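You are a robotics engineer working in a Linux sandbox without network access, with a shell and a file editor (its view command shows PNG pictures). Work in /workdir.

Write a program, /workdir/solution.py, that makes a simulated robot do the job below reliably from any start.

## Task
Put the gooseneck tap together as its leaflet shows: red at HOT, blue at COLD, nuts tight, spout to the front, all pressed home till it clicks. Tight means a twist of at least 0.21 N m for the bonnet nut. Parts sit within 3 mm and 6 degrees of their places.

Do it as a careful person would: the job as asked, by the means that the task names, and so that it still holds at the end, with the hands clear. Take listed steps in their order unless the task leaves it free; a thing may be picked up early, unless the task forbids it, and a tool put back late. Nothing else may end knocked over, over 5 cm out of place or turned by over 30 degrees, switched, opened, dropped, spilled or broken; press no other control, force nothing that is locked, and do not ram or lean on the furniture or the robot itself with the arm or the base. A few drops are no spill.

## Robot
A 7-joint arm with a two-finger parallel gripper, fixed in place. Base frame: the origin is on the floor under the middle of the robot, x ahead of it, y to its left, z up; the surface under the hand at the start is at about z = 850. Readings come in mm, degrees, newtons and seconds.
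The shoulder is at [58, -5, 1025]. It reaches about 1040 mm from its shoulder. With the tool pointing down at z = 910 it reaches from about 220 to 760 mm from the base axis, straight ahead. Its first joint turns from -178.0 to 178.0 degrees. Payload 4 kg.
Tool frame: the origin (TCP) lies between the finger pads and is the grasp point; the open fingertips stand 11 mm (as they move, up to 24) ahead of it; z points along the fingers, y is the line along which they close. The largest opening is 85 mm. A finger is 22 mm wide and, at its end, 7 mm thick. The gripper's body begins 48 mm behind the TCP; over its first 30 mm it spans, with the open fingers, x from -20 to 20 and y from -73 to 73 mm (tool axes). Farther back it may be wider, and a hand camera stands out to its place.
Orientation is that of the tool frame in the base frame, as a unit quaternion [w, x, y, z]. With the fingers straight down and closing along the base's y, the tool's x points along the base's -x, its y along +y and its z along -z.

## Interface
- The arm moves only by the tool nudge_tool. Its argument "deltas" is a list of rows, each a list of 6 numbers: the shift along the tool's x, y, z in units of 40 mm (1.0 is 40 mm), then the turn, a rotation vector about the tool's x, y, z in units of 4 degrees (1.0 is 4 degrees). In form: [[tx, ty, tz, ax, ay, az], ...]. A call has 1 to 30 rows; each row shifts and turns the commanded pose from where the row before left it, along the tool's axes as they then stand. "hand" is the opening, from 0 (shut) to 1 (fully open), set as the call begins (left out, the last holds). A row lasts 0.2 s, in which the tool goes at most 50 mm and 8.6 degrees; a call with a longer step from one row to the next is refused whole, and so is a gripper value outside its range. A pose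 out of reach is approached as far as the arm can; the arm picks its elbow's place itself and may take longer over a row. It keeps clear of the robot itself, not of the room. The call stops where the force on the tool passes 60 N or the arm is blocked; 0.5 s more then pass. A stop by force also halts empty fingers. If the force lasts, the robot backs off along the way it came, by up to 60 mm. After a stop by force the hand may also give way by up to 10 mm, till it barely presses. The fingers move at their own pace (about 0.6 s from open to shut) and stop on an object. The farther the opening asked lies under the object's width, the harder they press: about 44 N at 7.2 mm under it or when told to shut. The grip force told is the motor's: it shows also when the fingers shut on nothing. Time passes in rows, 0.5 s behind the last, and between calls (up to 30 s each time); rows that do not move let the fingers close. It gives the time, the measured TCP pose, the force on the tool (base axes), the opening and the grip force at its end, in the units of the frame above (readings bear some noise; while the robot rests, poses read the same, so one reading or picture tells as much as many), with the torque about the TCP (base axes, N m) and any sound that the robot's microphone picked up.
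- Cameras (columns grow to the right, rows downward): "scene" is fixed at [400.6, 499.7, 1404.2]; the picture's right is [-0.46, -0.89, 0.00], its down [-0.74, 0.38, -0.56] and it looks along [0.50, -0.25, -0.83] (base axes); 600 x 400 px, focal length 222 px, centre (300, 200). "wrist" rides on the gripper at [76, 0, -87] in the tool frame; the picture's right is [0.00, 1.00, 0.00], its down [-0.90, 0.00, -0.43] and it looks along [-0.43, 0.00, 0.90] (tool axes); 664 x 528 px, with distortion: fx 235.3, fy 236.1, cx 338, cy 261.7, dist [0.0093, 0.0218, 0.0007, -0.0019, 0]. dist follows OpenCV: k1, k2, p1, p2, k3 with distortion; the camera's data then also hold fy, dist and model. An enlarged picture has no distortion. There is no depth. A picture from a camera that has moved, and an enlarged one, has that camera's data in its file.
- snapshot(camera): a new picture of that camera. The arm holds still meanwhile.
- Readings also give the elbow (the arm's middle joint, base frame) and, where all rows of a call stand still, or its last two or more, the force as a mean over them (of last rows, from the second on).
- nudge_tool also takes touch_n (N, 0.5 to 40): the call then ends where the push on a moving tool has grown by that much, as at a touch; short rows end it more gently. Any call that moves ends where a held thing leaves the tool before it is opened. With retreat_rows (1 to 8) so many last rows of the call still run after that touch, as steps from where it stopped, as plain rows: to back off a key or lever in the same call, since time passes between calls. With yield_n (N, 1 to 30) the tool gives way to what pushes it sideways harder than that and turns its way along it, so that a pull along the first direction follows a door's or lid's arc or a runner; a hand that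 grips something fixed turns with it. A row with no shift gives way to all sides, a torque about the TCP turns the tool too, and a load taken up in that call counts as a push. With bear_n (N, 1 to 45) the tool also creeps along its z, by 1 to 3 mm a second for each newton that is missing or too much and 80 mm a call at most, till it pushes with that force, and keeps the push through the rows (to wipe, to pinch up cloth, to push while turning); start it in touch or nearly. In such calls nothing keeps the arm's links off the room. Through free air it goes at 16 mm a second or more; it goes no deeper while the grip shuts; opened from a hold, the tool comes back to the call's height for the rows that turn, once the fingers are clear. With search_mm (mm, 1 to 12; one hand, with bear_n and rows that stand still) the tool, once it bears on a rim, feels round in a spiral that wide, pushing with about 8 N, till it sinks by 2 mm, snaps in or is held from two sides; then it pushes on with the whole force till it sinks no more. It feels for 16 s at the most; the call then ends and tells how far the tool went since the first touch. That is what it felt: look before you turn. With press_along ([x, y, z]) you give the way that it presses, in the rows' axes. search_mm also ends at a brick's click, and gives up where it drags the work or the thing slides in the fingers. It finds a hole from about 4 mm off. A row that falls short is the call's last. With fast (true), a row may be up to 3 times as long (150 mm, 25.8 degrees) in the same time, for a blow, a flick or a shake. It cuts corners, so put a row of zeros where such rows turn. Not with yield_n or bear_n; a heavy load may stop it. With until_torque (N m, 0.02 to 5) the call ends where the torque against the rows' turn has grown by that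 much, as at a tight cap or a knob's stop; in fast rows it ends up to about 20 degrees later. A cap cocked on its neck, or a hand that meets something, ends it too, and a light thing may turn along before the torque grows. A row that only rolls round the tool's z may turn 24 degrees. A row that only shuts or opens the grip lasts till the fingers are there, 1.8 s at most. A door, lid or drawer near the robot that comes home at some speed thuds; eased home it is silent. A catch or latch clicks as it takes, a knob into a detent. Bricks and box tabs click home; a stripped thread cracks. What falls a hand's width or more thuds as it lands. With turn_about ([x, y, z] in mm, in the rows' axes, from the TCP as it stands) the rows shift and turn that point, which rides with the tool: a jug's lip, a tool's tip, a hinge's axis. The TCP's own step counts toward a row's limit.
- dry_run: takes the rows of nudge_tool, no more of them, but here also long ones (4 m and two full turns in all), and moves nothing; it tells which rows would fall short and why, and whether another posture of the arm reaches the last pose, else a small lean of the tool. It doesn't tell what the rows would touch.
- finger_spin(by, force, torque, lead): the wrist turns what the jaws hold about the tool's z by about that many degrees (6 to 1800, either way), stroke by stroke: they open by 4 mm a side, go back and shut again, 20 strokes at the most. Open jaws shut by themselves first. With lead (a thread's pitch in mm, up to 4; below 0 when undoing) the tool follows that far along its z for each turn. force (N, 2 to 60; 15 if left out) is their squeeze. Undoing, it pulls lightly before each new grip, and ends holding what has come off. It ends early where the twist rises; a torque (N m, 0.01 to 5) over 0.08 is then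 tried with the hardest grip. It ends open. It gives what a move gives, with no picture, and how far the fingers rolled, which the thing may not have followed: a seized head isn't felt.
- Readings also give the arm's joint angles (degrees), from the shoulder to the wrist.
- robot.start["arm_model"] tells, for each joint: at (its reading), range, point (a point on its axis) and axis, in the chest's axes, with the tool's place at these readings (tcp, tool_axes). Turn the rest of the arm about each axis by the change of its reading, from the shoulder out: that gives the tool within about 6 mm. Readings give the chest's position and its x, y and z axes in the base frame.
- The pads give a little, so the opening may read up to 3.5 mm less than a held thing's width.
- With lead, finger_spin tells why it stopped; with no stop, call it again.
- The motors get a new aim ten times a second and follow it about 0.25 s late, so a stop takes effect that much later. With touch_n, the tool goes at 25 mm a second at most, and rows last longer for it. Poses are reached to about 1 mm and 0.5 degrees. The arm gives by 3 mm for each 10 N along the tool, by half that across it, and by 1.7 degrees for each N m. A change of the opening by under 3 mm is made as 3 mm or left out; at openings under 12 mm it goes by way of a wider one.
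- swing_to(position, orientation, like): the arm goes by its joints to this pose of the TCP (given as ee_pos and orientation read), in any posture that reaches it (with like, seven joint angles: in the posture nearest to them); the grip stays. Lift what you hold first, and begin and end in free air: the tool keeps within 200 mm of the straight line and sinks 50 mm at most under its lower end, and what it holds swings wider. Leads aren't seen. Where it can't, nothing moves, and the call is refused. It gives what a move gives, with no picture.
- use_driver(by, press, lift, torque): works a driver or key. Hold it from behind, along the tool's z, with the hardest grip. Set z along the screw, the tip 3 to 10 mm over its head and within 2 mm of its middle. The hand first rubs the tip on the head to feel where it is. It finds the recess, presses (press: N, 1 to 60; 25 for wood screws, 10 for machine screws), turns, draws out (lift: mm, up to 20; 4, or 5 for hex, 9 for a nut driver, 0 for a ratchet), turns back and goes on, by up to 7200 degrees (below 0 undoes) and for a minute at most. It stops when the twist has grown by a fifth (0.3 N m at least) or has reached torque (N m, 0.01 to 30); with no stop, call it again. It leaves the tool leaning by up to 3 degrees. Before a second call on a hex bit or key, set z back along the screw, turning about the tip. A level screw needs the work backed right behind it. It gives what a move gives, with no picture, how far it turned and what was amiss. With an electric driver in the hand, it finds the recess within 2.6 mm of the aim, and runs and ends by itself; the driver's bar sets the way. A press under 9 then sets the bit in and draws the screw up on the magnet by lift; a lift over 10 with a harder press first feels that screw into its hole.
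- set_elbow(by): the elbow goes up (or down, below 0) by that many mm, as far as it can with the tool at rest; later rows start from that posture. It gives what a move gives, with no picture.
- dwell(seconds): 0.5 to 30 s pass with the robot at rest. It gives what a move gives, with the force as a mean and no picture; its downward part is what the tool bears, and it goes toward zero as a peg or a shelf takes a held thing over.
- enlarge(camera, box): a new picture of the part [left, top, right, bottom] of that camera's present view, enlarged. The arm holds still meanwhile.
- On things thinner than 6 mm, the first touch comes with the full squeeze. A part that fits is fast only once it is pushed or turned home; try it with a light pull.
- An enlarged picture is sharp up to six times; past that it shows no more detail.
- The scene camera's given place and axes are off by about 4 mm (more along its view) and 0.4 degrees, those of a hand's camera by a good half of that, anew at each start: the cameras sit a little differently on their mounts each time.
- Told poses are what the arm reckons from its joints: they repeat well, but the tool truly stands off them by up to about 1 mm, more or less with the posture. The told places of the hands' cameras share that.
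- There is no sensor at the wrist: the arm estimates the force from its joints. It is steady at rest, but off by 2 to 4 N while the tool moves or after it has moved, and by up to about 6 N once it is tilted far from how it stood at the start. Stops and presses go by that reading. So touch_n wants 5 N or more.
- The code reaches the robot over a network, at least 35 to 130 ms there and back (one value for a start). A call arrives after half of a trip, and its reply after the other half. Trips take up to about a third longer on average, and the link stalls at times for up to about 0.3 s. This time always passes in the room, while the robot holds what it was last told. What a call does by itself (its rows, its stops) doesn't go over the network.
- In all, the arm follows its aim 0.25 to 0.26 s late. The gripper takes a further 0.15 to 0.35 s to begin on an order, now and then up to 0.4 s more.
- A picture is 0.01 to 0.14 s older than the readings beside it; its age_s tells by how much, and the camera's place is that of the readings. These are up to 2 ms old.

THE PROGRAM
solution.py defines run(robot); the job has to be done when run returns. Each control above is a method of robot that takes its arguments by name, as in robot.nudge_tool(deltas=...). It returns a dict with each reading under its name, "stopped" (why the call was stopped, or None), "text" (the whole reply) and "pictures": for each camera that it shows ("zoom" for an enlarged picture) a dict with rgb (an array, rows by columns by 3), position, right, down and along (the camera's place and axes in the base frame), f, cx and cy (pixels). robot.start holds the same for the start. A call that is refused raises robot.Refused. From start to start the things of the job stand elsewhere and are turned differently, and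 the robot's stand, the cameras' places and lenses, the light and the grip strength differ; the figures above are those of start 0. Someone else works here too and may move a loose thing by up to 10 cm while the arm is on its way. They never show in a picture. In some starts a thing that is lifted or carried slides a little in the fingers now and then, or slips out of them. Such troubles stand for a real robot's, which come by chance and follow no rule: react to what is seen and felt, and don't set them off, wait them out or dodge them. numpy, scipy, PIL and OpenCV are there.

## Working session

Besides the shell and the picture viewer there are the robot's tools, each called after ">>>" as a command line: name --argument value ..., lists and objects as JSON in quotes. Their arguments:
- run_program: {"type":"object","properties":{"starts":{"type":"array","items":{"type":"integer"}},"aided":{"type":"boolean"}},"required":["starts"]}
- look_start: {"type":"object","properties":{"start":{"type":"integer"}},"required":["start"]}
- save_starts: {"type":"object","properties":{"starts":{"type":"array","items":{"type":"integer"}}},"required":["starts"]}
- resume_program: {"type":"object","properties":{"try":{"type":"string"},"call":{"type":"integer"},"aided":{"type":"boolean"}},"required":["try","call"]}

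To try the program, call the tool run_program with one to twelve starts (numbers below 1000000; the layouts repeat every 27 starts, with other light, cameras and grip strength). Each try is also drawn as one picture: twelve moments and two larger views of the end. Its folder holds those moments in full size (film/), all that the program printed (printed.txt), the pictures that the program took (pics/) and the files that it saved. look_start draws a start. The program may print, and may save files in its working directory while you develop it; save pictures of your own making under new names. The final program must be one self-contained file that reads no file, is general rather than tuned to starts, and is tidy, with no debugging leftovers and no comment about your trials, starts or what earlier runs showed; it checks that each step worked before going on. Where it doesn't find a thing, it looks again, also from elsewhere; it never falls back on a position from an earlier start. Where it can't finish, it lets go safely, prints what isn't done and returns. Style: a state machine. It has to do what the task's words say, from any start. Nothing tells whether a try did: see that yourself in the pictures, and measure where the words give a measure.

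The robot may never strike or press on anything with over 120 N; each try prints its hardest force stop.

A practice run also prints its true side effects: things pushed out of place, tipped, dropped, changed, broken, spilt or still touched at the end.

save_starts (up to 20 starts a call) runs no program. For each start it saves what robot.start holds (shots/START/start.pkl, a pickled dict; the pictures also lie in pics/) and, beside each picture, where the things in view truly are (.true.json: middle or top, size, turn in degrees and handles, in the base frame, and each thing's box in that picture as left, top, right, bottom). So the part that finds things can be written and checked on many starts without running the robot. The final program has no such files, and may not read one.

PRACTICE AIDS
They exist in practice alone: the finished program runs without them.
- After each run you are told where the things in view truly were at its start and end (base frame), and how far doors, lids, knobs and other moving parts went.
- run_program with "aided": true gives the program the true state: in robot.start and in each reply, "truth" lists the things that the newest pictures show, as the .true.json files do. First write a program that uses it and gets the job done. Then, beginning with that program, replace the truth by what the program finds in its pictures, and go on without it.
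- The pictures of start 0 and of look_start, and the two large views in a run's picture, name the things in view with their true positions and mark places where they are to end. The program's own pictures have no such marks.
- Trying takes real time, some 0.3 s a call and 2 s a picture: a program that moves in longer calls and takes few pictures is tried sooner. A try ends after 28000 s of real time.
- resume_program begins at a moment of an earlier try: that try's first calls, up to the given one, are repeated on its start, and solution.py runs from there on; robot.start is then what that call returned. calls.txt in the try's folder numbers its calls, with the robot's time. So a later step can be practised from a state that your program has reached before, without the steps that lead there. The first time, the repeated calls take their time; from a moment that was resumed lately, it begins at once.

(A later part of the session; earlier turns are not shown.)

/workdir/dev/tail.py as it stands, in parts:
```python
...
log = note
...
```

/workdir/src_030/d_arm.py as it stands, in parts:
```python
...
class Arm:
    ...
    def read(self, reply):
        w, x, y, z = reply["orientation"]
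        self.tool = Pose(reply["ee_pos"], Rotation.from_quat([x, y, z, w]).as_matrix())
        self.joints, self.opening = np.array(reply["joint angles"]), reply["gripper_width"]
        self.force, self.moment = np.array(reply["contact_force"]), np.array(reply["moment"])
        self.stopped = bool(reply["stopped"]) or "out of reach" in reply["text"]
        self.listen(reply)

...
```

```bash
cd /workdir; cat src/a_geometry.py src/f_eye.py; diff src/j_job.py src_030/j_job.py
```

```text
"""Assembles the gooseneck tap in the order of its leaflet.

Parts are found by fitting their edges in pictures of the hand camera, carried on paths that are
checked against a model of the bench, and pressed or screwed home by feel. The job itself is the
state machine in class Job. Lengths are in mm, angles in degrees and forces in newtons.
"""
import collections
import enum
import functools
import itertools
from dataclasses import dataclass

import cv2
import numpy as np
from scipy.optimize import least_squares
from scipy.spatial import cKDTree
from scipy.spatial.transform import Rotation

# ---------------------------------------------------------------------------------------------
# Geometry
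# ---------------------------------------------------------------------------------------------

X_AXIS, Y_AXIS, UP = np.eye(3)


def norm(v):
    return np.sqrt(np.einsum("...i,...i", v, v))


def unit(v):
    v = np.asarray(v, float)
    return v / np.maximum(norm(v), 1e-9)[..., None]


def rot(vector):
    return Rotation.from_rotvec(np.array(vector, float), degrees=True).as_matrix()


def rotvec(R):
    return Rotation.from_matrix(R).as_rotvec(degrees=True)


def wrap(angle, period=360):
    return (angle + period / 2) % period - period / 2


def heading(v):
    return np.degrees(np.arctan2(v[1], v[0]))


def level(angle):
    """The horizontal unit vector(s) at that heading."""
    a = np.radians(angle)
    return np.stack([np.cos(a), np.sin(a), 0 * a], -1)


def angle_between(a, b):
    return np.degrees(np.arccos(np.clip(unit(a) @ unit(b), -1, 1)))


def rotation_onto(a, b):
    """The least rotation that takes direction a to direction b."""
    axis = np.cross(a, b)
    return rot(unit(axis if norm(axis) > 1e-9 else X_AXIS) * angle_between(a, b))


def pointing_down(yaw, pitch=0):
    """Tool axes with the fingers down, then pitched toward the heading `yaw`."""
    return rot(UP * yaw) @ rot(-Y_AXIS * pitch) @ np.diag([-1., 1., -1.])


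def disc(radius, step):
    """A horizontal grid of shifts within a radius."""
    ticks = np.arange(-int(radius / step), int(radius / step) + 1) * step
    grid = np.array([(x, y, 0.) for x in ticks for y in ticks])
    return grid[norm(grid) <= radius + 1e-6]


class Pose:
    def __init__(self, p=(0, 0, 0), R=np.eye(3)):
        self.p, self.R = np.array(p, float), R

    def __matmul__(self, other):
        if isinstance(other, Pose):
            return Pose(self.p + self.R @ other.p, self.R @ other.R)
        return np.asarray(other) @ self.R.T + self.p

    def local(self, points):
        return (points - self.p) @ self.R

    def inverse(self):
        return Pose(-self.p @ self.R, self.R.T)

    def shifted(self, v):
        return Pose(self.p + v, self.R)

    def turned(self, R, about=None):
        about = self.p if about is None else about
        return Pose(about + R @ (self.p - about), R @ self.R)

    @property
    def axis(self):
        return self.R[:, 2]

    @property
    def yaw(self):
        return heading(self.R[:, 1]) - 90

    @property
    def tilt(self):
        return angle_between(self.axis, UP)


def spun(angle, p=(0, 0, 0)):
    return Pose(p, rot(UP * angle))


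def polyline(corners, spacing=1.5):
    """Points along straight edges, with their tangents."""
    points, tangents = [], []
    for a, b in zip(np.array(corners[:-1], float), np.array(corners[1:], float)):
        n = max(1, int(norm(b - a) / spacing))
        points.append(a + (b - a) * ((np.arange(n) + .5) / n)[:, None])
        tangents.append(np.tile(unit(b - a), (n, 1)))
    return np.vstack(points), np.vstack(tangents)


def joined(curves):
    curves = list(curves) + [(np.zeros((0, 3)), np.zeros((0, 3)))]
    return np.vstack([c[0] for c in curves]), np.vstack([c[1] for c in curves])


class Box:
    """A box that hides and obstructs, but has no edges to be matched."""

    def __init__(self, xs, ys, zs, frame=Pose()):
        spans = np.sort(np.array([xs, ys, zs], float))
        self.half = (spans[:, 1] - spans[:, 0]) / 2
        self.frame = frame @ Pose(spans.mean(1))
        self.corners = self.frame @ (np.array(list(itertools.product((-1, 1), repeat=3))) * self.half)
        self.paint = None

    def contains(self, points):
        return (np.abs(self.frame.local(points)) < self.half).all(-1)

    def edges(self, eye):
        return []

    def surface(self, spacing):
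        ticks = [np.linspace(-h, h, int(2 * h / spacing / 1.5) + 2) for h in self.half]
        grid = np.stack(np.meshgrid(*ticks), -1).reshape(-1, 3)
        return self.frame @ grid[(np.abs(grid) > self.half - 1e-6).any(1)]


class Turned:
    """A solid of revolution, or a prism of `sides` flats, given by its (radius, height) profile.

    The profile runs up the outside and on into the bore. `rims` are the indices of its corners
    that show as edges."""
    CELL = 0.1

    def __init__(self, profile, rims=(), at=(0, 0, 0), axis=UP, sides=0, paint=None):
        self.profile = np.array(profile, float)
        self.frame = Pose(at, rotation_onto(UP, unit(axis)))
        self.sides, self.paint = sides, paint
        self.foot = self.profile[:, 1].min() - 1
        outline = [(-1, profile[0][1])] + list(profile) + [(-1, profile[-1][1])]
        outline = np.round((np.array(outline) - (0, self.foot)) / self.CELL).astype(np.int32)
        section = cv2.fillPoly(np.zeros(outline.max(0)[::-1] + 10, np.uint8), [outline], 1)
        self.section = cv2.erode(section, np.ones((5, 5), np.uint8)) > 0
        self.creases = [self.ring(*profile[i]) for i in rims]
        if sides:
            (r, low), (_, high) = profile[0], profile[1]
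            self.creases += [polyline([c + UP * low, c + UP * high]) for c in self.polygon(r)[1:]]

    def polygon(self, r):
        return level((np.arange(self.sides + 1) + .5) * 360 / self.sides) * r / np.cos(np.pi / self.sides)

    def ring(self, r, h, spacing=1.2):
        if self.sides:
            return polyline(self.polygon(r) + UP * h, spacing)
        angles = np.linspace(0, 360, max(8, int(2 * np.pi * r / spacing)), endpoint=False)
        return level(angles) * r + UP * h, level(angles + 90)

    def contains(self, points):
        q = self.frame.local(points)
        if self.sides:
            r = (q @ level(np.arange(self.sides) * 360 / self.sides).T).max(-1)
        else:
            r = np.hypot(q[..., 0], q[..., 1])
        rows, columns = self.section.shape
        return self.section[np.clip((q[..., 2] - self.foot) / self.CELL, 0, rows - 1).astype(int),
                            np.minimum(r / self.CELL, columns - 1).astype(int)]

    def edges(self, eye):
        """Creases, and the outlines of the walls as they are seen from `eye`."""
        curves, eye = list(self.creases), self.frame.local(eye)
        for (r0, h0), (r1, h1) in zip(self.profile[:-1], self.profile[1:]):
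            if h1 - h0 < 3 or self.sides:
                continue
            cosine = (r0 + (r1 - r0) / (h1 - h0) * (eye[2] - h0)) / max(norm(eye[:2]), 1e-6)
            if abs(cosine) < 0.97:
                for side in (-1, 1):
                    out = level(heading(eye) + side * np.degrees(np.arccos(cosine)))
                    curves.append(polyline([out * r0 + UP * h0, out * r1 + UP * h1]))
        return [(self.frame @ p, t @ self.frame.R.T) for p, t in curves]

    def surface(self, spacing):
        rings = [self.ring(r, h, spacing)[0] for r, h in self.profile]
        for a, b in zip(self.profile[:-1], self.profile[1:]):
            steps = np.linspace(a, b, int(norm(b - a) / spacing) + 2)[1:-1]
            rings += [self.ring(r, h, spacing)[0] for r, h in steps]
        return self.frame @ np.vstack(rings)


class Shape:
    """A rigid thing made of solids, with further edges given as lines."""

    def __init__(self, solids, lines=(), spacing=4):
        self.solids, self.lines = solids, list(lines)
        self.paint = next((s.paint for s in solids if s.paint), None)
        self.surface = np.vstack([s.surface(spacing) for s in solids])
        self.middle = (self.surface.min(0) + self.surface.max(0)) / 2
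        self.radius = norm(self.surface - self.middle).max()

    def contains(self, points):
        return np.any([s.contains(points) for s in self.solids], 0)

    def resting(self, R):
        """Its pose when it is turned so, with its middle over the origin and its lowest point at zero."""
        return Pose(-np.r_[(R @ self.middle)[:2], (self.surface @ R[2]).min()], R)

    def edges(self, eye):
        return joined(self.lines + [c for s in self.solids for c in s.edges(eye)])


class Placed:
    """A shape at a pose, to serve as one solid of a larger shape."""

    def __init__(self, shape, frame):
        self.shape, self.frame, self.paint = shape, frame, None

    def contains(self, points):
        points = self.frame.local(points)
        inside = norm(points - self.shape.middle) < self.shape.radius + 1
        inside[inside] = self.shape.contains(points[inside])
        return inside

    def edges(self, eye):
        points, tangents = self.shape.edges(self.frame.local(eye))
        return [(self.frame @ points, tangents @ self.frame.R.T)]

    def surface(self, spacing):
        return self.frame @ self.shape.surface


# ---------------------------------------------------------------------------------------------
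# Looking with the hand camera
# ---------------------------------------------------------------------------------------------

class Eye:
    def __init__(self, arm, bench):
        self.arm, self.bench = arm, bench
        self.lens = arm.robot.start["pictures"]["wrist"]
        self.error = Pose()    # how the camera truly sits, relative to how it is told to sit
        self.offsets = []      # of the camera's told place from the tool's

    def take(self, point, radius):
        """An enlarged picture of a ball around the point, from where the hand is."""
        (height, width), f = self.lens["rgb"].shape[:2], self.lens["f"]
        q = (self.arm.tool @ MOUNT @ self.error).local(point)
        half = np.clip(radius * f * norm(q) / q[2] ** 2, height / 12, height / 2 - 2) * np.array([width / height, 1])
        centre = np.clip((self.lens["cx"], self.lens["cy"]) + f * q[:2] / q[2], half, (width, height) - half)
        box = np.round(np.r_[centre - half, centre + half]).astype(int).tolist()
        reply = self.arm.robot.enlarge(camera="wrist", box=box)
        self.arm.listen(reply)
        picture = reply["pictures"]["zoom"]
        told = told_pose(picture)
        self.offsets.append(told.p - (told @ MOUNT.inverse()).R @ MOUNT.p - self.arm.tool.p)
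        told = told.shifted(-np.median(self.offsets, 0))
        screens = [(hand_at(round(self.arm.opening)), self.arm.tool)]
        if self.bench.held:
            screens.append((self.bench.held.shape, self.arm.tool @ self.bench.grasp))
        return View(picture, told @ self.error, screens)

    def viewpoints(self, point, radius, distance, earlier, yaw, pitch):
        """Tool poses that see the ball from another side than the earlier views do, the handiest first."""
        slants, sides, scales = (g.ravel() for g in np.meshgrid((8, 20, 32, 44), np.arange(0, 360, 20), (1, 1.25, 1.6)))
        rays = level(sides) * np.sin(np.radians(slants))[:, None] + UP * np.cos(np.radians(slants))[:, None]
        cost = 2 * np.abs(slants - 26) + 300 * (scales - 1)
        for view in earlier:
            cost = cost + 25 * np.maximum(35 - np.degrees(np.arccos(rays @ unit(view.camera.p - point) * 0.9999)), 0)
        eyes, now, found = point + rays * distance * scales[:, None], self.arm.aim, []
        spread = np.degrees(np.arcsin(np.minimum(radius / distance / scales, 1)))
        for turn, lean in itertools.product(np.arange(-180, 180, 20), (0, -20, 20) if pitch is None else (pitch,)):
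            R = pointing_down(now.yaw + turn, lean)
            across, down = np.degrees(np.arctan2((-rays @ R @ MOUNT.R)[:, :2].T, -rays @ R @ MOUNT.axis))
            fits = (np.abs(across) + spread < 45) & (down - spread > -44) & (down + spread < 10)
            places = eyes - R @ MOUNT.p
            effort = 0.4 * norm(places - now.p) + 3 * abs(lean) + np.abs(across) + np.abs(down + 15)
            effort += 0.7 * abs(turn) if yaw is None else 10 * abs(wrap(now.yaw + turn - yaw))
            found += [(c, p, R) for c, p in zip((cost + effort)[fits], places[fits])]
        return (Pose(p, R) for _, p, R in sorted(found, key=lambda f: f[0]))

    def look(self, point, radius, distance=220, earlier=(), yaw=None, pitch=None):
        """Goes to where the ball around the point can be seen well, and takes its picture; None if it can't."""
        bench, kinematics = self.bench, self.arm.kinematics
        obstacles, tries = bench.obstacles(), 0
        screens = obstacles.points[(norm(obstacles.points - point) > radius) & (obstacles.points[:, 2] > point[2])] - point
        for tool in self.viewpoints(point, radius, distance, earlier, yaw, pitch):
            if bench.height(tool) < bench.ROOM or kinematics.margin(kinematics.posture(tool)) < 12:
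                continue
            if bench.clearance(tool, obstacles) < bench.ROOM:
                continue
            ray = unit(tool @ MOUNT.p - point)
            if (norm(screens - np.outer(screens @ ray, ray)) < min(0.4 * radius, 15)).sum() > 5:
                continue
            if bench.travel(tool):
                return self.take(point, radius)
            tries += 1
            if tries > 8:
                break
        return None

    def looks(self, point, radius, distance=220, earlier=()):
        """Two pictures of the ball, from different sides; fewer if it is hidden."""
        first = self.look(point, radius, distance, earlier)
        second = first and self.look(point, radius, distance, [*earlier, first])
        return [view for view in (first, second) if view]

    def sweep(self, x, yaw):
        """Overlapping pictures of the whole bench, from high over the line at x."""
        views, R = [], pointing_down(yaw)
        for y in np.linspace(-330, 570, 8)[::1 if self.arm.tool.p[1] < 120 else -1]:
            place = np.array([x, y, TABLE_HEIGHT + 360]) - R @ MOUNT.p
            place[:2] *= min(1, 590 / norm(place[:2]))
            if self.bench.travel(Pose(place, R)):
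                views.append(self.take(np.array([x, y, TABLE_HEIGHT + 15]), 205))
        return views

    def calibrate(self, body):
        """Finds how the camera sits on its mount and just how the tap body stands, from views of it at several turns
        of the hand. Gives the body's fit in the worst of these views."""
        views, top, self.error = [], body.pose @ (0, 0, 55), Pose()
        for turn, pitch in ((45, 0), (135, 0), (180, -25), (225, 0), (270, 25), (315, 0)):
            view = self.look(top, 75, 230, views[-2:], heading(top) + turn, pitch)
            views += [view] if view else []
        if len(views) < 4:
            return 0
        told = [view.camera for view in views]
        poses = [refine(BODY, search(BODY, [body.pose], [view], 9, 1)[0][1], [view], (9, 9, 3, 0.3, 0.3, 3))
                 for view in views]
        x = np.r_[body.pose.p, body.pose.yaw, np.zeros(6)]

        def errors(x):
            body.pose, self.error = spun(x[3], x[:3]), Pose(x[4:7], rot(x[7:]))
            values = [[(x[2] - TABLE_HEIGHT) / 1.5], x[4:7] / 4, x[7:] / 0.5]
            for view, camera, (points, found, normals, weight) in zip(views, told, edges):
                view.camera = camera @ self.error
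                across = ((view.project(body.pose @ points) - found) * normals).sum(1)
                values.append(across * weight / view.pixels_per_mm(top) / 0.4)
            return np.concatenate(values)

        for reach in (0.8, 0.8, 0.6):
            edges = []
            for view, pose in zip(views, poses):
                points, tangents = view.visible_edges(BODY, pose)
                edges.append((points, *view.nearest_edges(pose @ points, tangents @ pose.R.T, reach * view.pixels_per_mm(top))))
            x = least_squares(errors, x, loss="soft_l1", f_scale=0.5).x
            errors(x)
            poses = [body.pose] * len(views)
        self.bench.table = body.pose.p[2]
        body.pose = max((body.pose, body.pose @ spun(180)), key=lambda pose: quality(BODY, pose, views))
        return min(quality(BODY, body.pose, [view]) for view in views)
7c7
< State = enum.Enum("State", "SURVEY NEXT LOCATE PICK SET_DOWN INSERT SCREW CHECK PRESS INSPECT SWIVEL RECOVER GIVE_UP DONE")
---
> State = enum.Enum("State", "SURVEY NEXT LOCATE PICK SET_DOWN INSERT SCREW CHECK PRESS INSPECT RECOVER GIVE_UP DONE")
15d14
<     SQUARE = 3.5     # and the most that it may seem to be turned
27c26
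<         self.setbacks = self.presses = self.set_downs = self.misses = self.sweeps = self.swivels = 0
---
>         self.setbacks = self.presses = self.set_downs = self.misses = self.sweeps = 0
71,75d69
<     @property
<     def spout(self):
<         """The spout, once it is mounted."""
<         return next(solid for solid in self.mounted if solid.shape is SPOUT)
< 
222a217,218
>         if len(self.mounted) == len(STEPS):
>             return State.INSPECT
364c360
<         twisted = kind is HANDLE_KIND and abs(wrap(part.pose.yaw - self.seat.yaw, kind.period)) > self.SQUARE + 1
---
>         twisted = kind.clicks and abs(wrap(part.pose.yaw - self.seat.yaw, kind.period or 360)) > 5
373c369
<             return State.NEXT if self.loose and kind is not SPOUT_KIND else State.INSPECT
---
>             return State.NEXT
399,415c395,400
<         """Looks at the whole tap, and whether its spout points to the front. This also leaves the hand clear of it."""
<         body, self.part = self.body, None
<         views = self.eye.looks(body.pose @ (0, -15, 110), 100, 300)
<         if not self.finder.confirm(body, views):
<             self.pin_down(body)
<             raise Setback("the tap body was not where it had been")
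<         guesses = [body.pose @ spun(turn, self.spout.frame.p) for turn in range(-120, 121)]
<         self.spout.frame = body.pose.inverse() @ search(SPOUT, guesses, views, 0, 1)[0][1]
<         body.shape = Shape(BODY.solids + self.mounted, BODY.lines)
<         turned = abs(wrap(self.spout.frame.yaw)) > self.SQUARE
<         note("spout at", self.spout.frame.yaw, loud=turned)  #dev
<         if turned and self.swivels < 4:
<             return State.SWIVEL
<         if self.loose:
<             return State.NEXT
<         flaws = [f"a {name} has not clicked" for name in self.silent] + turned * ["the spout does not turn to the front"]
<         print("The tap is put together" + "".join(f", but {flaw}" for flaw in flaws) + ".")
---
>         """A last look at the whole tap, which also leaves the hand clear of it."""
>         self.part = None
>         views = self.eye.looks(self.body.pose @ (0, -15, 110), 100, 300)
>         if not self.finder.confirm(self.body, views):
>             self.pin_down(self.body)
>         print("The tap is put together" + "".join(f", but a {name} has not clicked" for name in self.silent) + ".")
417,432d401
< 
<     def swivel(self):
<         """Takes the spout by the top of its bend, and turns it to the front."""
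<         arm, spout, hold = self.arm, self.body.pose @ self.spout.frame, SPOUT_KIND.holds[0]
<         self.swivels += 1
<         top = 0, -BEND_RADIUS, BEND_HEIGHT + BEND_RADIUS + 10
<         tools = [spout @ Pose(top, pointing_down(side)) for side in hold.sides]
<         arm.set_hand(hold.width + 20)
<         if not arm.lower(tools[self.go_over(tools, arm.opening)], 4):
<             raise Setback("the fingers have not got round the spout")
<         arm.set_hand(0)
<         arm.follow([arm.aim.turned(rot(UP * turn), spout.p) for turn in np.linspace(0, -wrap(self.spout.frame.yaw), 25)],
<                    touch_n=15)
<         arm.set_hand(hold.width + 20)
<         self.bench.withdraw()
<         return State.INSPECT
```

```bash
cd /workdir; cat src/d_arm.py src/e_bench.py; cat dev/tail.py dev/t34.py dev/sum.sh dev/lg.sh
```

```text
# ---------------------------------------------------------------------------------------------
# The arm
# ---------------------------------------------------------------------------------------------

class Setback(Exception):
    """A step has not worked; the job looks again and goes on from what it sees."""


def blend(start, goal, step, turn_step, long_way=False):
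    """Poses from just after `start` to `goal`; the turn about the vertical may go the long way round."""
    spin = wrap(goal.yaw - start.yaw)
    spin -= long_way * np.copysign(360, spin)
    rest = rotvec(rot(-UP * spin) @ goal.R @ start.R.T)
    count = int(max(norm(goal.p - start.p) / step, (abs(spin) + norm(rest)) / turn_step)) + 1
    return [Pose(start.p + (goal.p - start.p) * t, rot(UP * spin * t) @ rot(rest * t) @ start.R)
            for t in np.arange(1, count + 1) / count]


class Kinematics:
    """Foretells the joint angles, so that paths stay within reach and clear of the joints' limits."""

    def __init__(self, start):
        model = start["arm_model"]
        chest = Pose(start["chest position"], np.array(start["chest axes"]).T)
        self.at, self.limits = np.array(model["at"]), np.array(model["range"])
        self.limits[1, 0] = -20     # the upper arm not leaning far back
        self.limits[3] = 14, 140    # the elbow neither stretched out nor folded onto the arm
        self.points, self.axes = chest @ model["point"], unit(model["axis"] @ chest.R.T)
        self.tool = chest @ Pose(model["tcp"], np.array(model["tool_axes"]).T)

    def forward(self, joints):
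        R, shift, points, axes = np.eye(3), np.zeros(3), [], []
        for turn, point, axis in zip(rot(self.axes * (joints - self.at)[:, None]), self.points, self.axes):
            points.append(R @ point + shift)
            axes.append(R @ axis)
            R, shift = R @ turn, shift + R @ (point - turn @ point)
        return Pose(shift, R) @ self.tool, np.array(points), np.array(axes)

    def solve(self, pose, joints, free=np.ones(7)):
        """The joint angles nearest to the given ones that bring the tool to the pose, or None."""
        for _ in range(25):
            tool, points, axes = self.forward(joints)
            error = np.r_[(pose.p - tool.p) / 300, np.radians(rotvec(pose.R @ tool.R.T))]
            if np.abs(error).max() < 2e-3:
                return joints
            J = np.c_[np.cross(axes, tool.p - points) / 300, axes].T * free
            step = np.degrees(J.T @ np.linalg.solve(J @ J.T + 1e-3 * np.eye(6), error))
            joints = joints + step * min(1, 25 / np.abs(step).max())
        return None

    def margin(self, joints):
        """How many degrees the joints are from their limits."""
        return -np.inf if joints is None else min((joints - self.limits[:, 0]).min(), (self.limits[:, 1] - joints).min())

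    def posture(self, pose):
        """The joint angles at this pose with the elbow up, or None."""
        wrist = pose.p - 310 * pose.axis
        if norm(wrist - self.points[1]) > 735:
            return None
        joints = np.array([heading(wrist), 30, 0, 80, 0, 70, 0.])
        joints[6] = wrap(self.forward(joints)[0].yaw - pose.yaw)
        joints = self.solve(pose, joints, free=np.array([1, 1, 0, 1, 1, 1, 1]))
        return None if joints is None else wrap(joints)

    def track(self, poses, joints):
        """The joint angles after following the poses, or None where the arm could not."""
        least = min(3, self.margin(joints) - 1)
        for pose in poses:
            joints = self.solve(pose, joints)
            if self.margin(joints) < least:
                return None
        return joints


class Arm:
    """Moves the robot through poses, and keeps its latest readings."""

    def __init__(self, robot):
        self.robot, self.kinematics = robot, Kinematics(robot.start)
        self.clicks = 0    # how many parts have been heard to snap in, and not to pop out again
        self.read(robot.start)
        self.aim = self.tool

    def read(self, reply):
        w, x, y, z = reply["orientation"]
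        self.tool = Pose(reply["ee_pos"], Rotation.from_quat([x, y, z, w]).as_matrix())
        self.joints, self.opening = np.array(reply["joint angles"]), reply["gripper_width"]
        self.force, self.moment = np.array(reply["contact_force"]), np.array(reply["moment"])
        self.stopped = bool(reply["stopped"]) or "out of reach" in reply["text"]
        self.listen(reply)

    def listen(self, reply):
        for line in reply["text"].splitlines():
            if line.startswith("heard"):
                self.clicks += line.count("snap") + line.count("click") - line.count("pop")

    def call(self, control, **arguments):
        self.read(getattr(self.robot, control)(**arguments))
        self.aim = self.tool

    def follow(self, poses, **options):
        """Goes through the poses, one row each; tells whether it came to the end."""
        for first in range(0, len(poses), 30):
            rows, aim = [], self.aim
            for pose in poses[first:first + 30]:
                rows.append(np.r_[aim.local(pose.p) / 40, rotvec(aim.R.T @ pose.R) / 4].tolist())
                aim = pose
            self.call("nudge_tool", deltas=rows, **options)
            if self.stopped:
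                return False
            # Rows count from the commanded pose, which friction keeps a little off the measured one.
            if "bear_n" not in options and norm(aim.p - self.tool.p) < 2:
                self.aim = aim.turned(rot(0.2 * rotvec(self.tool.R @ aim.R.T))).shifted(0.2 * (self.tool.p - aim.p))
        return True

    def move(self, goal, step=20, **options):
        return self.follow(blend(self.aim, goal, step, 6) + [goal], **options)

    def lower(self, goal, step):
        """Goes gently down to the goal; tells whether it got there. As the force reading may deceive, only a touch
        that comes twice at the same height ends it."""
        touched = np.inf
        while not self.move(goal, step, touch_n=7):
            if self.tool.p[2] > touched - 2:
                return False
            touched = self.tool.p[2]
        return True

    def wait(self, rows, **options):
        return self.follow([self.aim] * rows, **options)

    def set_hand(self, opening):
        self.wait(2, hand=float(np.clip(opening / FULL_OPENING, 0, 1)))

    def press(self, force, poses=None, **options):
        """Bears straight down with that force, at rest or through the poses."""
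        self.follow(poses or [self.aim] * 4, bear_n=force, press_along=(-self.aim.R[2]).tolist(), **options)

    def raise_elbow(self):
        """The elbow sinks sideways as the arm works; this brings it back to the top."""
        upright = self.kinematics.posture(self.tool)
        if self.kinematics.margin(upright) > 5 and abs(self.joints[2]) > 35:
            self.call("set_elbow", by=200)

    def swing_to(self, tool):
        """Goes to the pose by the joints, into the posture with the elbow up."""
        x, y, z, w = Rotation.from_matrix(tool.R).as_quat().tolist()
        self.call("swing_to", position=tool.p.tolist(), orientation=[w, x, y, z],
                  like=self.kinematics.posture(tool).tolist())


# ---------------------------------------------------------------------------------------------
# The bench as far as it is known, and clear paths over it
# ---------------------------------------------------------------------------------------------

class Thing:
    def __init__(self, shape, pose=None):
        self.shape, self.pose = shape, pose

    @property
    def middle(self):
        return self.pose @ self.shape.middle

    @property
    def points(self):
        return self.pose @ self.shape.surface

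    @property
    def foot(self):
        """The point under its middle, at the height on which it rests."""
        return np.r_[self.middle[:2], self.points[:, 2].min()]


class Part(Thing):
    """A part of the tap, or a tray."""

    def __init__(self, kind):
        super().__init__(kind.shape)
        self.kind = kind
        self.upright = kind.shape.radius > 15    # whether it may be taken to stand as it is assembled
        self.failed_grips = []    # the tool's axes where it has gripped in vain
        self.decoys = []          # places where something only looked like this part

    @property
    def rests(self):
        return self.kind.rests[:1 if self.upright else None]

    @property
    def stowed(self):
        return bool(self.kind.holder) and self.pose.tilt < 20


class Obstacles:
    def __init__(self, things, floor):
        self.points, self.floor = np.vstack([t.points for t in things] + [np.zeros((1, 3))]), floor
        self.tree = cKDTree(self.points)

    def near(self, point, radius):
        return self.points[self.tree.query_ball_point(point, radius)]

    def apart(self, places, height):
        """How far the places are, seen from above, from all that stands higher than that over the floor."""
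        return cKDTree(self.points[self.points[:, 2] > self.floor + height, :2]).query(places[:, :2])[0]

    def from_hand(self, tool, opening):
        """The hand's distance from the things; its palm and camera also count against the trays' rims."""
        hand = hand_at(round(opening))
        near = self.near(tool @ (0, 0, -130), 270)
        lowest = (tool @ hand.corners[hand.corners[:, 2] < -45])[:, 2].min()
        return min(hand.distance(tool.local(near)), lowest - self.floor - TRAY_RIM)

    def from_shape(self, shape, pose):
        return self.tree.query(pose @ shape.surface[::2], distance_upper_bound=60)[0].min() - 2


class Bench:
    """Knows what stands where and what the hand holds, and takes the hand from place to place."""
    ROOM = 18
    HOME = Pose((420, 60, 1200), pointing_down(-150))

    def __init__(self, arm):
        self.arm, self.things, self.table = arm, [], TABLE_HEIGHT
        self.held, self.hold, self.grasp = None, None, None    # the part in the hand, how, and its pose in the tool's frame
        self.trays = {kind: Part(kind) for kind in (PARTS_TRAY, TRIM_TRAY)}
        self.headroom = 150    # the height over the table at which things may stand unseen

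    def standing(self, *but):
        return [t for t in self.things if t.pose is not None and t is not self.held and t not in but]

    def holder(self, part):
        """The pose of the holder in which the part is kept; None if it has none that is known."""
        tray, place = part.kind.holder or (None, None)
        return tray and self.trays[tray].pose and self.trays[tray].pose @ Pose(place)

    def outside(self, points):
        """How far the points are outside of the working area: the trays, and the strip between them."""
        trays = [tray.pose.p[:2] for tray in self.trays.values() if tray.pose is not None]
        if len(trays) < 2:
            return np.zeros(points.shape[:-1])
        return cKDTree(np.linspace(*trays, 30)).query(points[..., :2], p=np.inf)[0] - 125

    def floor(self, centre, half, step, *raised):
        """A grid of places on the table, or on whichever of the trays and the `raised` (thing, length, width, height)
        stands there."""
        ticks = [np.arange(c - h, c + h, step) for c, h in zip(centre, half)]
        places = np.stack(np.meshgrid(*ticks, [self.table]), -1).reshape(-1, 3)
        trays = [(tray, *size) for tray in self.trays.values() for size in ((131, 126, TRAY_RIM), (126, 121, TRAY_FLOOR))]
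        for thing, length, width, height in trays + list(raised):
            if thing.pose is not None:
                places[(np.abs(thing.pose.local(places))[:, :2] < (length, width)).all(1), 2] = self.table + height
        return places

    def obstacles(self, *but):
        return Obstacles(self.standing(*but), self.table)

    def height(self, tool):
        """How far the hand and its load would be over the headroom, at that pose."""
        points = hand_at(round(self.arm.opening)).corners
        if self.held:
            points = np.vstack([points, self.grasp @ self.held.shape.surface])
        return (tool @ points)[:, 2].min() - self.table - self.headroom

    def clearance(self, tool, obstacles):
        """The room around the hand as it is now, with what it holds, if it were at that pose."""
        room = min(obstacles.from_hand(tool, self.arm.opening), self.height(tool))
        return min(room, obstacles.from_shape(self.held.shape, tool @ self.grasp)) if self.held else room

    def above(self, tool, least=0):
        """The first pose straight over this one, higher by `least` at least, that is clear enough to travel from."""
        goal, obstacles = tool.shifted(UP * max(least, self.ROOM - self.height(tool))), self.obstacles()
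        while self.clearance(goal, obstacles) < 10:
            goal = goal.shifted(UP * 10)
        return goal

    def detours(self, start, goal):
        """Lists of corners from start to goal: the straight way first, then ever higher and nearer to the robot."""
        yield [goal]
        for rise, reach in ((0, 900), (40, 900), (90, 680), (40, 600), (140, 600), (90, 480), (200, 520)):
            height = min(max(start.p[2], goal.p[2]) + rise, self.table + 350)
            up, over = (Pose(np.r_[end.p[:2] * min(1, reach / norm(end.p[:2])), max(height, end.p[2])], end.R)
                        for end in (start, goal))
            yield [up, over, goal]
            middle = level(heading(up.p + over.p)) * 460 + UP * height
            yield [up, Pose(middle, pointing_down(heading(middle) + 180)), over, goal]

    def route(self, goal):
        """A clear path to the goal that the arm can follow, as a list of poses; or None."""
        arm, obstacles = self.arm, self.obstacles()
        ends = [(end.p, self.clearance(end, obstacles)) for end in (arm.aim, goal)]

        def clear(pose):
            needed = min([self.ROOM] + [min(room - 1, 9) + 0.1 * norm((pose.p - end)[:2]) for end, room in ends])
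            over_table = pose.p[0] > min(arm.aim.p[0], goal.p[0], 400) - 15
            return (over_table or not self.held) and self.clearance(pose, obstacles) >= needed

        for corners in self.detours(arm.aim, goal):
            path, start, joints = [], arm.aim, arm.joints
            for corner in corners:
                for long_way in (False, True)[:1 + (abs(wrap(corner.yaw - start.yaw)) > 1)]:
                    leg = blend(start, corner, 24 if self.held else 35, 7.5, long_way)
                    after = arm.kinematics.track(leg[::-2][::-1], joints)
                    if after is not None and all(map(clear, leg)):
                        path, start, joints = path + leg + [corner], corner, after
                        break
                else:
                    break
            else:
                return path + [goal]
        return None

    def travel(self, goal):
        """Takes the hand to the goal; tells whether there was a way."""
        self.arm.raise_elbow()
        path = self.route(goal)
        if path and not self.arm.follow(path):
            raise Setback("the arm was stopped on its way")
        return bool(path)

    def withdraw(self):
        """Lifts the hand straight up until it is clear."""
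        self.arm.move(self.above(self.arm.aim), 15)

    def go_home(self):
        """Swings the arm, high over everything, into its upright posture."""
        arm = self.arm
        reach = min(1, 450 / norm(arm.aim.p[:2]))
        high = Pose(np.r_[arm.aim.p[:2] * reach, self.HOME.p[2]], pointing_down(arm.aim.yaw))
        if not self.travel(high):
            arm.move(Pose(np.r_[arm.aim.p[:2], high.p[2]], arm.aim.R))
        if arm.tool.p[2] > high.p[2] - 30:
            arm.swing_to(self.HOME)


# ---- development only: logging ----
import os, pickle, time, json, traceback, re
np.set_printoptions(precision=2, suppress=True, linewidth=250)
_LOG = open('log.txt', 'a')
_VIEWS = []
_ROBOT = [None]
_T0 = time.time()
def note(*a, loud=False):
    line = re.sub(r'np\.float\d+\(([^)]*)\)', r'\1', ' '.join(map(str, a))).replace('array', '')
    line = re.sub(r'\s+', ' ', line).replace('[ ', '[').replace(' ]', ']').replace(' ,', ',')
    print(f"[{getattr(_ROBOT[0], '_n', 0) - 1} {time.time() - _T0:.0f}s]", line, file=_LOG, flush=True)
    if loud: print(line[:150])
log = note
_STD = ('time_s', 'ee_pos', 'orientation', 'contact_force', 'moment', 'gripper_width', 'finger_force', 'joint angles', 'elbow', 'chest position', 'chest axes', "joints allow a turn about the tool's z of")
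def _call(self, control, **kw):
    _ROBOT[0] = self.robot
    o = getattr(self.robot, control)(**kw)
    self.read(o); self.aim = self.tool
    extra = [l for l in o['text'].split('\n') if l.split(':')[0] not in _STD and l.strip()]
    k = {a: (len(b) if a == 'deltas' else np.round(b, 2).tolist()) for a, b in kw.items() if a not in ('press_along', 'like', 'orientation')}
    note('.', control[:6], str(k).replace("'", ""), f"p={self.tool.p} yaw={self.tool.yaw:.0f} tilt={180 - self.tool.tilt:.1f} F={self.force} M={self.moment} w={self.opening}/{o['finger_force']} q={self.joints.round().astype(int)}", (o['stopped'] or '')[:60], [l[:150] for l in extra if not l.startswith(('stopped', 'mean force'))] or '')
Arm.call = _call
_take = Eye.take
def _take2(self, point, radius):
    _ROBOT[0] = self.arm.robot
    v = _take(self, point, radius)
    v.n = self.arm.robot._n - 1
    _VIEWS.append(dict(n=v.n, f=v.f, c=v.centre, camera=(v.camera.p, v.camera.R), tool=(self.arm.tool.p, self.arm.tool.R), w=self.arm.opening, point=point, radius=radius))
    pickle.dump(_VIEWS, open('views.pkl', 'wb'))
    note('. picture', np.round(point), round(radius), 'from', np.round(v.camera.p))
    return v
Eye.take = _take2
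START = int(os.getcwd().split('start')[-1].split('_')[0]) if 'start' in os.getcwd() else -1
def truth(name):
    th = {}
    for cam in ('scene', 'wrist'):
        for t in json.load(open(f'/workdir/shots/{START % 27}/pics/000_{cam}.true.json'))['things']:
            if name in t['name']: th[tuple(t['centre'])] = t
    return list(th.values())
def true_place(name, p):
    t = min(truth(name), key=lambda t: norm(p - t['centre']), default=None)
    return t and f"| truth off {(p - t['centre']).round(1)} yaw {t['yaw']} tilt {t['tilt']}"

def _state(job):
    P = lambda p: None if p is None else (p.p, p.R)
    return dict(error=P(job.eye.error), offsets=job.eye.offsets, table=job.bench.table, headroom=job.bench.headroom, leaflet=P(job.leaflet.pose), body=P(job.body.pose),
                loose=[(p.kind.name, P(p.pose)) for p in job.loose], mounted=[P(m.frame) for m in job.mounted],
                trays=[P(t.pose) for t in job.trays], lens={k: v for k, v in job.eye.lens.items()}, model=job.robot.start['arm_model'])
def _restore(job, s):
    P = lambda p: None if p is None else Pose(*p)
    job.eye.error, job.eye.offsets, job.bench.table, job.bench.headroom, job.leaflet.pose, job.body.pose = P(s['error']), s['offsets'], s['table'], s['headroom'], P(s['leaflet']), P(s['body'])
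    kinds = {k.name: k for k, _ in STEPS}
    job.loose = [Part(kinds[n]) for n, _ in s['loose']]
    for p, (_, q) in zip(job.loose, s['loose']): p.pose = P(q)
    job.mounted = [Placed(k.shape, P(q)) for (k, _), q in zip(STEPS, s['mounted'])]
    job.body.shape = Shape(BODY.solids + job.mounted, BODY.lines)
    job.bench.things = [job.leaflet, job.body] + job.trays + job.loose
    for t, q in zip(job.trays, s.get('trays', ())): t.pose = P(q)
    job.sweeps = 1; job.arm.clicks = sum(k.clicks for k, _ in STEPS[:len(job.mounted)])
_next = Job.next
def _next2(self):
    n = self.robot._n - 1
    pickle.dump(_state(self), open(f'state_{len(self.mounted)}.pkl', 'wb'))
    note('#### step', len(self.mounted), 'after call', n)
    return _next(self)
Job.next = _next2
def run(robot):
    try:
        if RESUME:
            s = pickle.load(open(RESUME, 'rb'))
            robot.start.setdefault('arm_model', s['model']); robot.start['pictures'] = dict(wrist=s['lens'])
            job = Job(robot); _restore(job, s); job.survey = lambda: State.NEXT
        else:
            job = Job(robot)
        job.run()
        note('finished')
    except Exception:
        note(traceback.format_exc()); print(traceback.format_exc())
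LAY = {}
_plans = Planner.plans
def _plans2(self, part, seat, toll):
    """practice: lay a part gently on its side first"""
    if part.kind.name not in LAY: return _plans(self, part, seat, toll)
    tilt, out, obs = LAY.pop(part.kind.name), [], self.bench.obstacles(part)
    for pitch, (hold, side) in itertools.product((36, -45, -53), self.sides(part)):
        if part.kind is SPOUT_KIND and side % 180: continue
        R = pointing_down(side, pitch)
        g = self.grip(part, hold, R, self.laid(part.kind, Pose((0, 0, 0), R), tilt).shifted(-UP * 1.2), 7, obs)
        if g is not None: out.append(self.plan(part, hold, g, obs, 0, tilt))
    out = sorted((p for p in out if p.cost < np.inf), key=lambda p: p.cost)
    return [p for p in out[:8] if self.releases(part, p.hold, p.grip, tilt, obs)] or _plans(self, part, seat, toll)
Planner.plans = _plans2
from off import *
import base,re
g=base.Finder.find.__globals__; g['note']=lambda *a,**k: None
run='030_start73'; V=Views(run); job=offline(run,7); part=job.part; others=job.finder.screens(part); seat=job.seat
vs=[V[n] for n in (331,333,335,337,341)]
s,p=job.finder.askew(part,seat,vs[:4],0,28); print('askew',s,seat.local(p.p),p.tilt,wrap(p.yaw-seat.yaw))
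for t in range(-4,13,2):
    q=refine(SPOUT,p@spun(t),vs,(2,2,2,2,2,.3),others,(2,1.5,1,.6,.4)); print(t,round(quality(SPOUT,q,vs,others),2),round(wrap(q.yaw-seat.yaw),1),round(q.tilt,1),end=' | ')
print(); ims=[]
for run in sorted(glob.glob('/workdir/runs/030_*')):
    V=Views(run); L=open(run+'/log.txt').read().split('#### step ')[8]
    n=int(re.findall(r'\[(\d+) \d+s\] in hand',L)[-1]); m=re.findall(r'plan \d+ \[([^]]*)\] (\S+) (\S+)',L)[-1]
    grip=Pose([float(x) for x in m[0].split()],pointing_down(float(m[1]))); v=V[n]; e=v.tool@grip.inverse(); job=offline(run,7); others=job.finder.screens(job.part)
    e=refine(SPOUT,e,[v],(2,.6,2,.5,.5,.3),others,(2,1.5,1,.6,.4),e,v.tool.R)
    T=np.arange(-12,12.1,1); Q=[quality(SPOUT,refine(SPOUT,e@spun(t),[v],(.3,.1,.3,.1,.2,.1),others,(1,.6,.4),None,v.tool.R),[v],others) for t in T]
    M=[match(SPOUT,e@spun(t),[v],np.zeros((1,3)),.3,others)[0] for t in T]
    print(run[-2:],m[1],n,'quality',T[np.argmax(Q)],np.round(Q[::3],2),'match',T[np.argmax(M)],np.round(M[::3],2),flush=True)
    if run[-2:] in('73','72','65','75'): ims.append(draw(v,[(SPOUT,e)],1,crop=False))
sheet(ims,2,'m1.png',620)
#!/bin/bash
# per start: check gaps (T = clicked/tight), net snaps
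for d in /workdir/runs/$1_*; do echo ${d##*start} snaps $(( $(grep -o "heard.*" $d/log.txt | grep -o snap | wc -l) - $(grep -o "heard.*" $d/log.txt | grep -o pop | wc -l) )) thuds $(grep -c thud $d/log.txt) tight $(grep '\] tight' $d/log.txt | awk '{print $5}') gaps $(grep -E '\] check -?[0-9]' $d/log.txt | sed -E 's/.*\[[^ ]+ [^ ]+ (-?[0-9]+\.?[0-9]?)[^ ]*\] [^ ]+ [^ ]+ (.)[a-z]+ (.).*/\1\2/; s/F//' ); done
#!/bin/bash
d=$(ls -d /workdir/runs/$1* | tail -1)
grep -vE '^\[[^]]*\] \. ' $d/log.txt | cut -c1-${2:-200}
```

```bash
cd /workdir/dev; cat off.py base.py t32.py | head -120; for d in ../runs/030_* ../runs/029_* ../runs/028_*; do echo ${d##*/} $(python3 - <<EOF
import re
try:
    L=open('$d/log.txt').read().split('#### step ')[8]
    print(re.findall(r'plan (\d+) \[[^]]*\] (\S+) (\S+)',L))
except Exception as e: print('-')
EOF
); done
```

```text
"""offline job from a saved state"""
from base import *
import types
src=open('/workdir/dev/tail.py').read()
exec(src[src.index('def _state(job)'):src.index('_next = Job.next')])
def offline(run,step):
    d=rundir(run); s=pickle.load(open(f'{d}/state_{step}.pkl','rb')); st=int(d.split('start')[-1].split('_')[0])
    start=pickle.load(open(f'/workdir/shots/{st%27}/start.pkl','rb')); start['arm_model']=s['model']; start.setdefault('stopped',None); start.setdefault('text','')
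    job=Job(types.SimpleNamespace(start=start,Refused=KeyError)); _restore(job,s); job.next(); return job
def place_arm(job,q,w):
    a=job.arm; a.joints=np.array(q,float); a.tool=a.aim=a.kinematics.forward(a.joints)[0]; a.opening=w
import pickle,sys,glob,json,time
for f in sorted(glob.glob('/workdir/src/[a-y]_*.py')): exec(compile(open(f).read(),f,'exec'))
np.set_printoptions(precision=2,suppress=True,linewidth=170)
def draw(v,items,scale=2,crop=True,m=25,others=(),txt=''):
    im=cv2.resize(np.ascontiguousarray(v.rgb[...,::-1]),None,fx=scale,fy=scale,interpolation=cv2.INTER_CUBIC); A=[]
    for sh,pose in items:
        U=(v.project(pose@v.visible_edges(sh,pose,others)[0])+.5)*scale-.5; A.append(U)
        for u in U: cv2.circle(im,(int(u[0]*16),int(u[1]*16)),int(4*scale+8),(0,255,0),-1,cv2.LINE_AA,4)
    U=np.vstack(A) if A else []
    if crop and len(U):
        lo=np.maximum(U.min(0)-m,0).astype(int); hi=(U.max(0)+m).astype(int); im=im[lo[1]:hi[1],lo[0]:hi[0]].copy()
    return im
def sheet(ims,cols,out,size=None,txt=None):
    if size: ims=[cv2.resize(i,None,fx=size/max(i.shape[:2]),fy=size/max(i.shape[:2]),interpolation=cv2.INTER_AREA) if i.size else np.zeros((9,9,3),np.uint8) for i in ims]
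    h=max(i.shape[0] for i in ims); w=max(i.shape[1] for i in ims); M=np.zeros(((len(ims)+cols-1)//cols*h,cols*w,3),np.uint8)
    for k,i in enumerate(ims):
        M[k//cols*h:k//cols*h+i.shape[0],k%cols*w:k%cols*w+i.shape[1]]=i
        if txt: cv2.putText(M,str(txt[k]),(k%cols*w+3,k//cols*h+14),0,.45,(0,255,255),1)
    cv2.imwrite(out,M)
def loadpic(run,n):
    d=json.load(open(f'/workdir/runs/{run}/pics/{n:03d}_zoom.json')); d['rgb']=cv2.imread(f'/workdir/runs/{run}/pics/{n:03d}_zoom.png')[...,::-1].copy(); return d
def mkview(pic,mount,off,w=85):
    told=Pose(np.array(pic['position'])-off,np.array([pic['right'],pic['down'],pic['along']]).T)
    return View(pic,told@Pose(mount[:3],rot(mount[3:])),told@MOUNT.inverse(),w)
def truth(start,name):
    th={}
    for cam in ('scene','wrist'):
        for t in json.load(open(f'/workdir/shots/{start%27}/pics/000_{cam}.true.json'))['things']:
            if name in t['name']: th[tuple(t['centre'])]=t
    return list(th.values())
def rundir(run):
    return run if run.startswith('/') else sorted(glob.glob(f'/workdir/runs/{run}*'))[-1]
class Views(dict):
    def __init__(s,run):
        d=rundir(run); s.info={}; V=pickle.load(open(d+'/views.pkl','rb'))
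        files=sorted(glob.glob(d+'/pics/*_zoom.png'),key=lambda f:int(f.split('/')[-1].split('_')[0]))
        files=files[-len(V):]
        for v,f in zip(V,files): s.info[v['n']]=(v,f)
    def __missing__(s,n):
        v,f=s.info[n]; s[n]=View(dict(rgb=cv2.imread(f)[...,::-1].copy(),f=v['f'],cx=v['c'][0],cy=v['c'][1]),Pose(*v['camera']),[(hand_at(round(v['w'])),Pose(*v['tool']))]); s[n].tool=Pose(*v['tool']); s[n].point=v['point']; return s[n]
def alltruth(start):
    th={}
    for cam in ('scene','wrist'):
        for t in json.load(open(f'/workdir/shots/{start%27}/pics/000_{cam}.true.json'))['things']: th[(t['name'],tuple(t['centre']))]=t
    return list(th.values())
def survey_views(start,calibrated=True):
    d=f'/workdir/runs/013_start{start}'; V=Views(d); vs=[V[n] for n in sorted(V.info)[:8]]
    import os
    if calibrated and os.path.exists(d+'/cal.pkl'):
        c=pickle.load(open(d+'/cal.pkl','rb'))
        for v in vs: v.camera=v.camera@Pose(c['p'],c['R'])
        return vs,Pose(*c['body'])
    t=truth(start,'tap body')[0]
    return vs,spun(t['yaw'],np.r_[t['centre'][:2],850])
def note(*a,**k): print(*a)
def true_place(*a): return ''
from off import *
import base,re
g=base.Finder.find.__globals__; g['note']=lambda *a,**k: None
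# in-hand regression: first look after each pick, from the planned grip
for run in sys.argv[1:]:
    V=Views(run); L=open(rundir(run)+'/log.txt').read().split('#### step ')[1:13]; print(run[-2:],end=' ')
    for k,txt in enumerate(L):
        for m in re.finditer(r'plan \d+ \[([^]]*)\] (\S+) (\S+) \S+ None 0?\d\n(?:(?!plan|SETBACK).*\n)*?\[(\d+) \d+s\] in hand (.*)',txt):
            if int(m[3]): continue
            job=offline(run,k); part=job.part; v=V[int(m[4])]; job.arm.tool=v.tool
            grip=Pose([float(x) for x in m[1].split()],pointing_down(float(m[2])))
            job.bench.held,job.bench.hold,job.bench.grasp=part,part.kind.holds[0],grip.inverse(); v.screens.append((part.shape,v.tool@job.bench.grasp))
            e=v.tool@job.bench.grasp; s=job.finder.in_hand(v); p=v.tool@job.bench.grasp
            old=[float(x) for x in re.findall(r'\((-?[\d.]+), \(',m[5])]
            d=v.tool.R.T@(p.p-e.p); a=v.tool.R.T@rotvec(p.R@e.R.T)
            if np.argmax(old) or norm(d)>1.5 or norm(a)>2 or abs(s-max(old))>.15: print(f'\n   {k} n{m[4]} {s:.2f} d{d.round(1)} a{a.round(1)} old',re.sub(r'[ ()]','',m[5])[:120],end='')
            else: print('.',end='')
    print(flush=True)
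030_start65 [('12', '-90', '0')]
030_start66 [('6', '-90', '0'), ('284', '0', '100'), ('154', '0', '48'), ('4', '90', '0'), ('5', '90', '0')]
030_start67 [('4', '-90', '0')]
030_start68 [('6', '90', '0')]
030_start69 [('5', '-90', '0')]
030_start70 [('5', '90', '0')]
030_start71 [('6', '90', '0')]
030_start72 [('6', '90', '0')]
030_start73 [('24', '-90', '0'), ('11', '-90', '0')]
030_start74 [('4', '-90', '0')]
030_start75 [('7', '90', '0')]
030_start76 [('7', '90', '0')]
029_start63 -
028_start46 [('23', '-90', '0')]
028_start47 [('5', '-90', '0')]
028_start49 [('7', '90', '0')]
028_start54 [('4', '-90', '0')]
028_start55 [('12', '90', '0')]
028_start56 [('4', '-90', '0')]
028_start58 [('4', '-90', '0')]
028_start59 [('4', '90', '0')]
028_start60 -
028_start62 [('4', '-90', '0')]
028_start63 [('11', '90', '0')]
028_start64 [('29', '-90', '0')]
```

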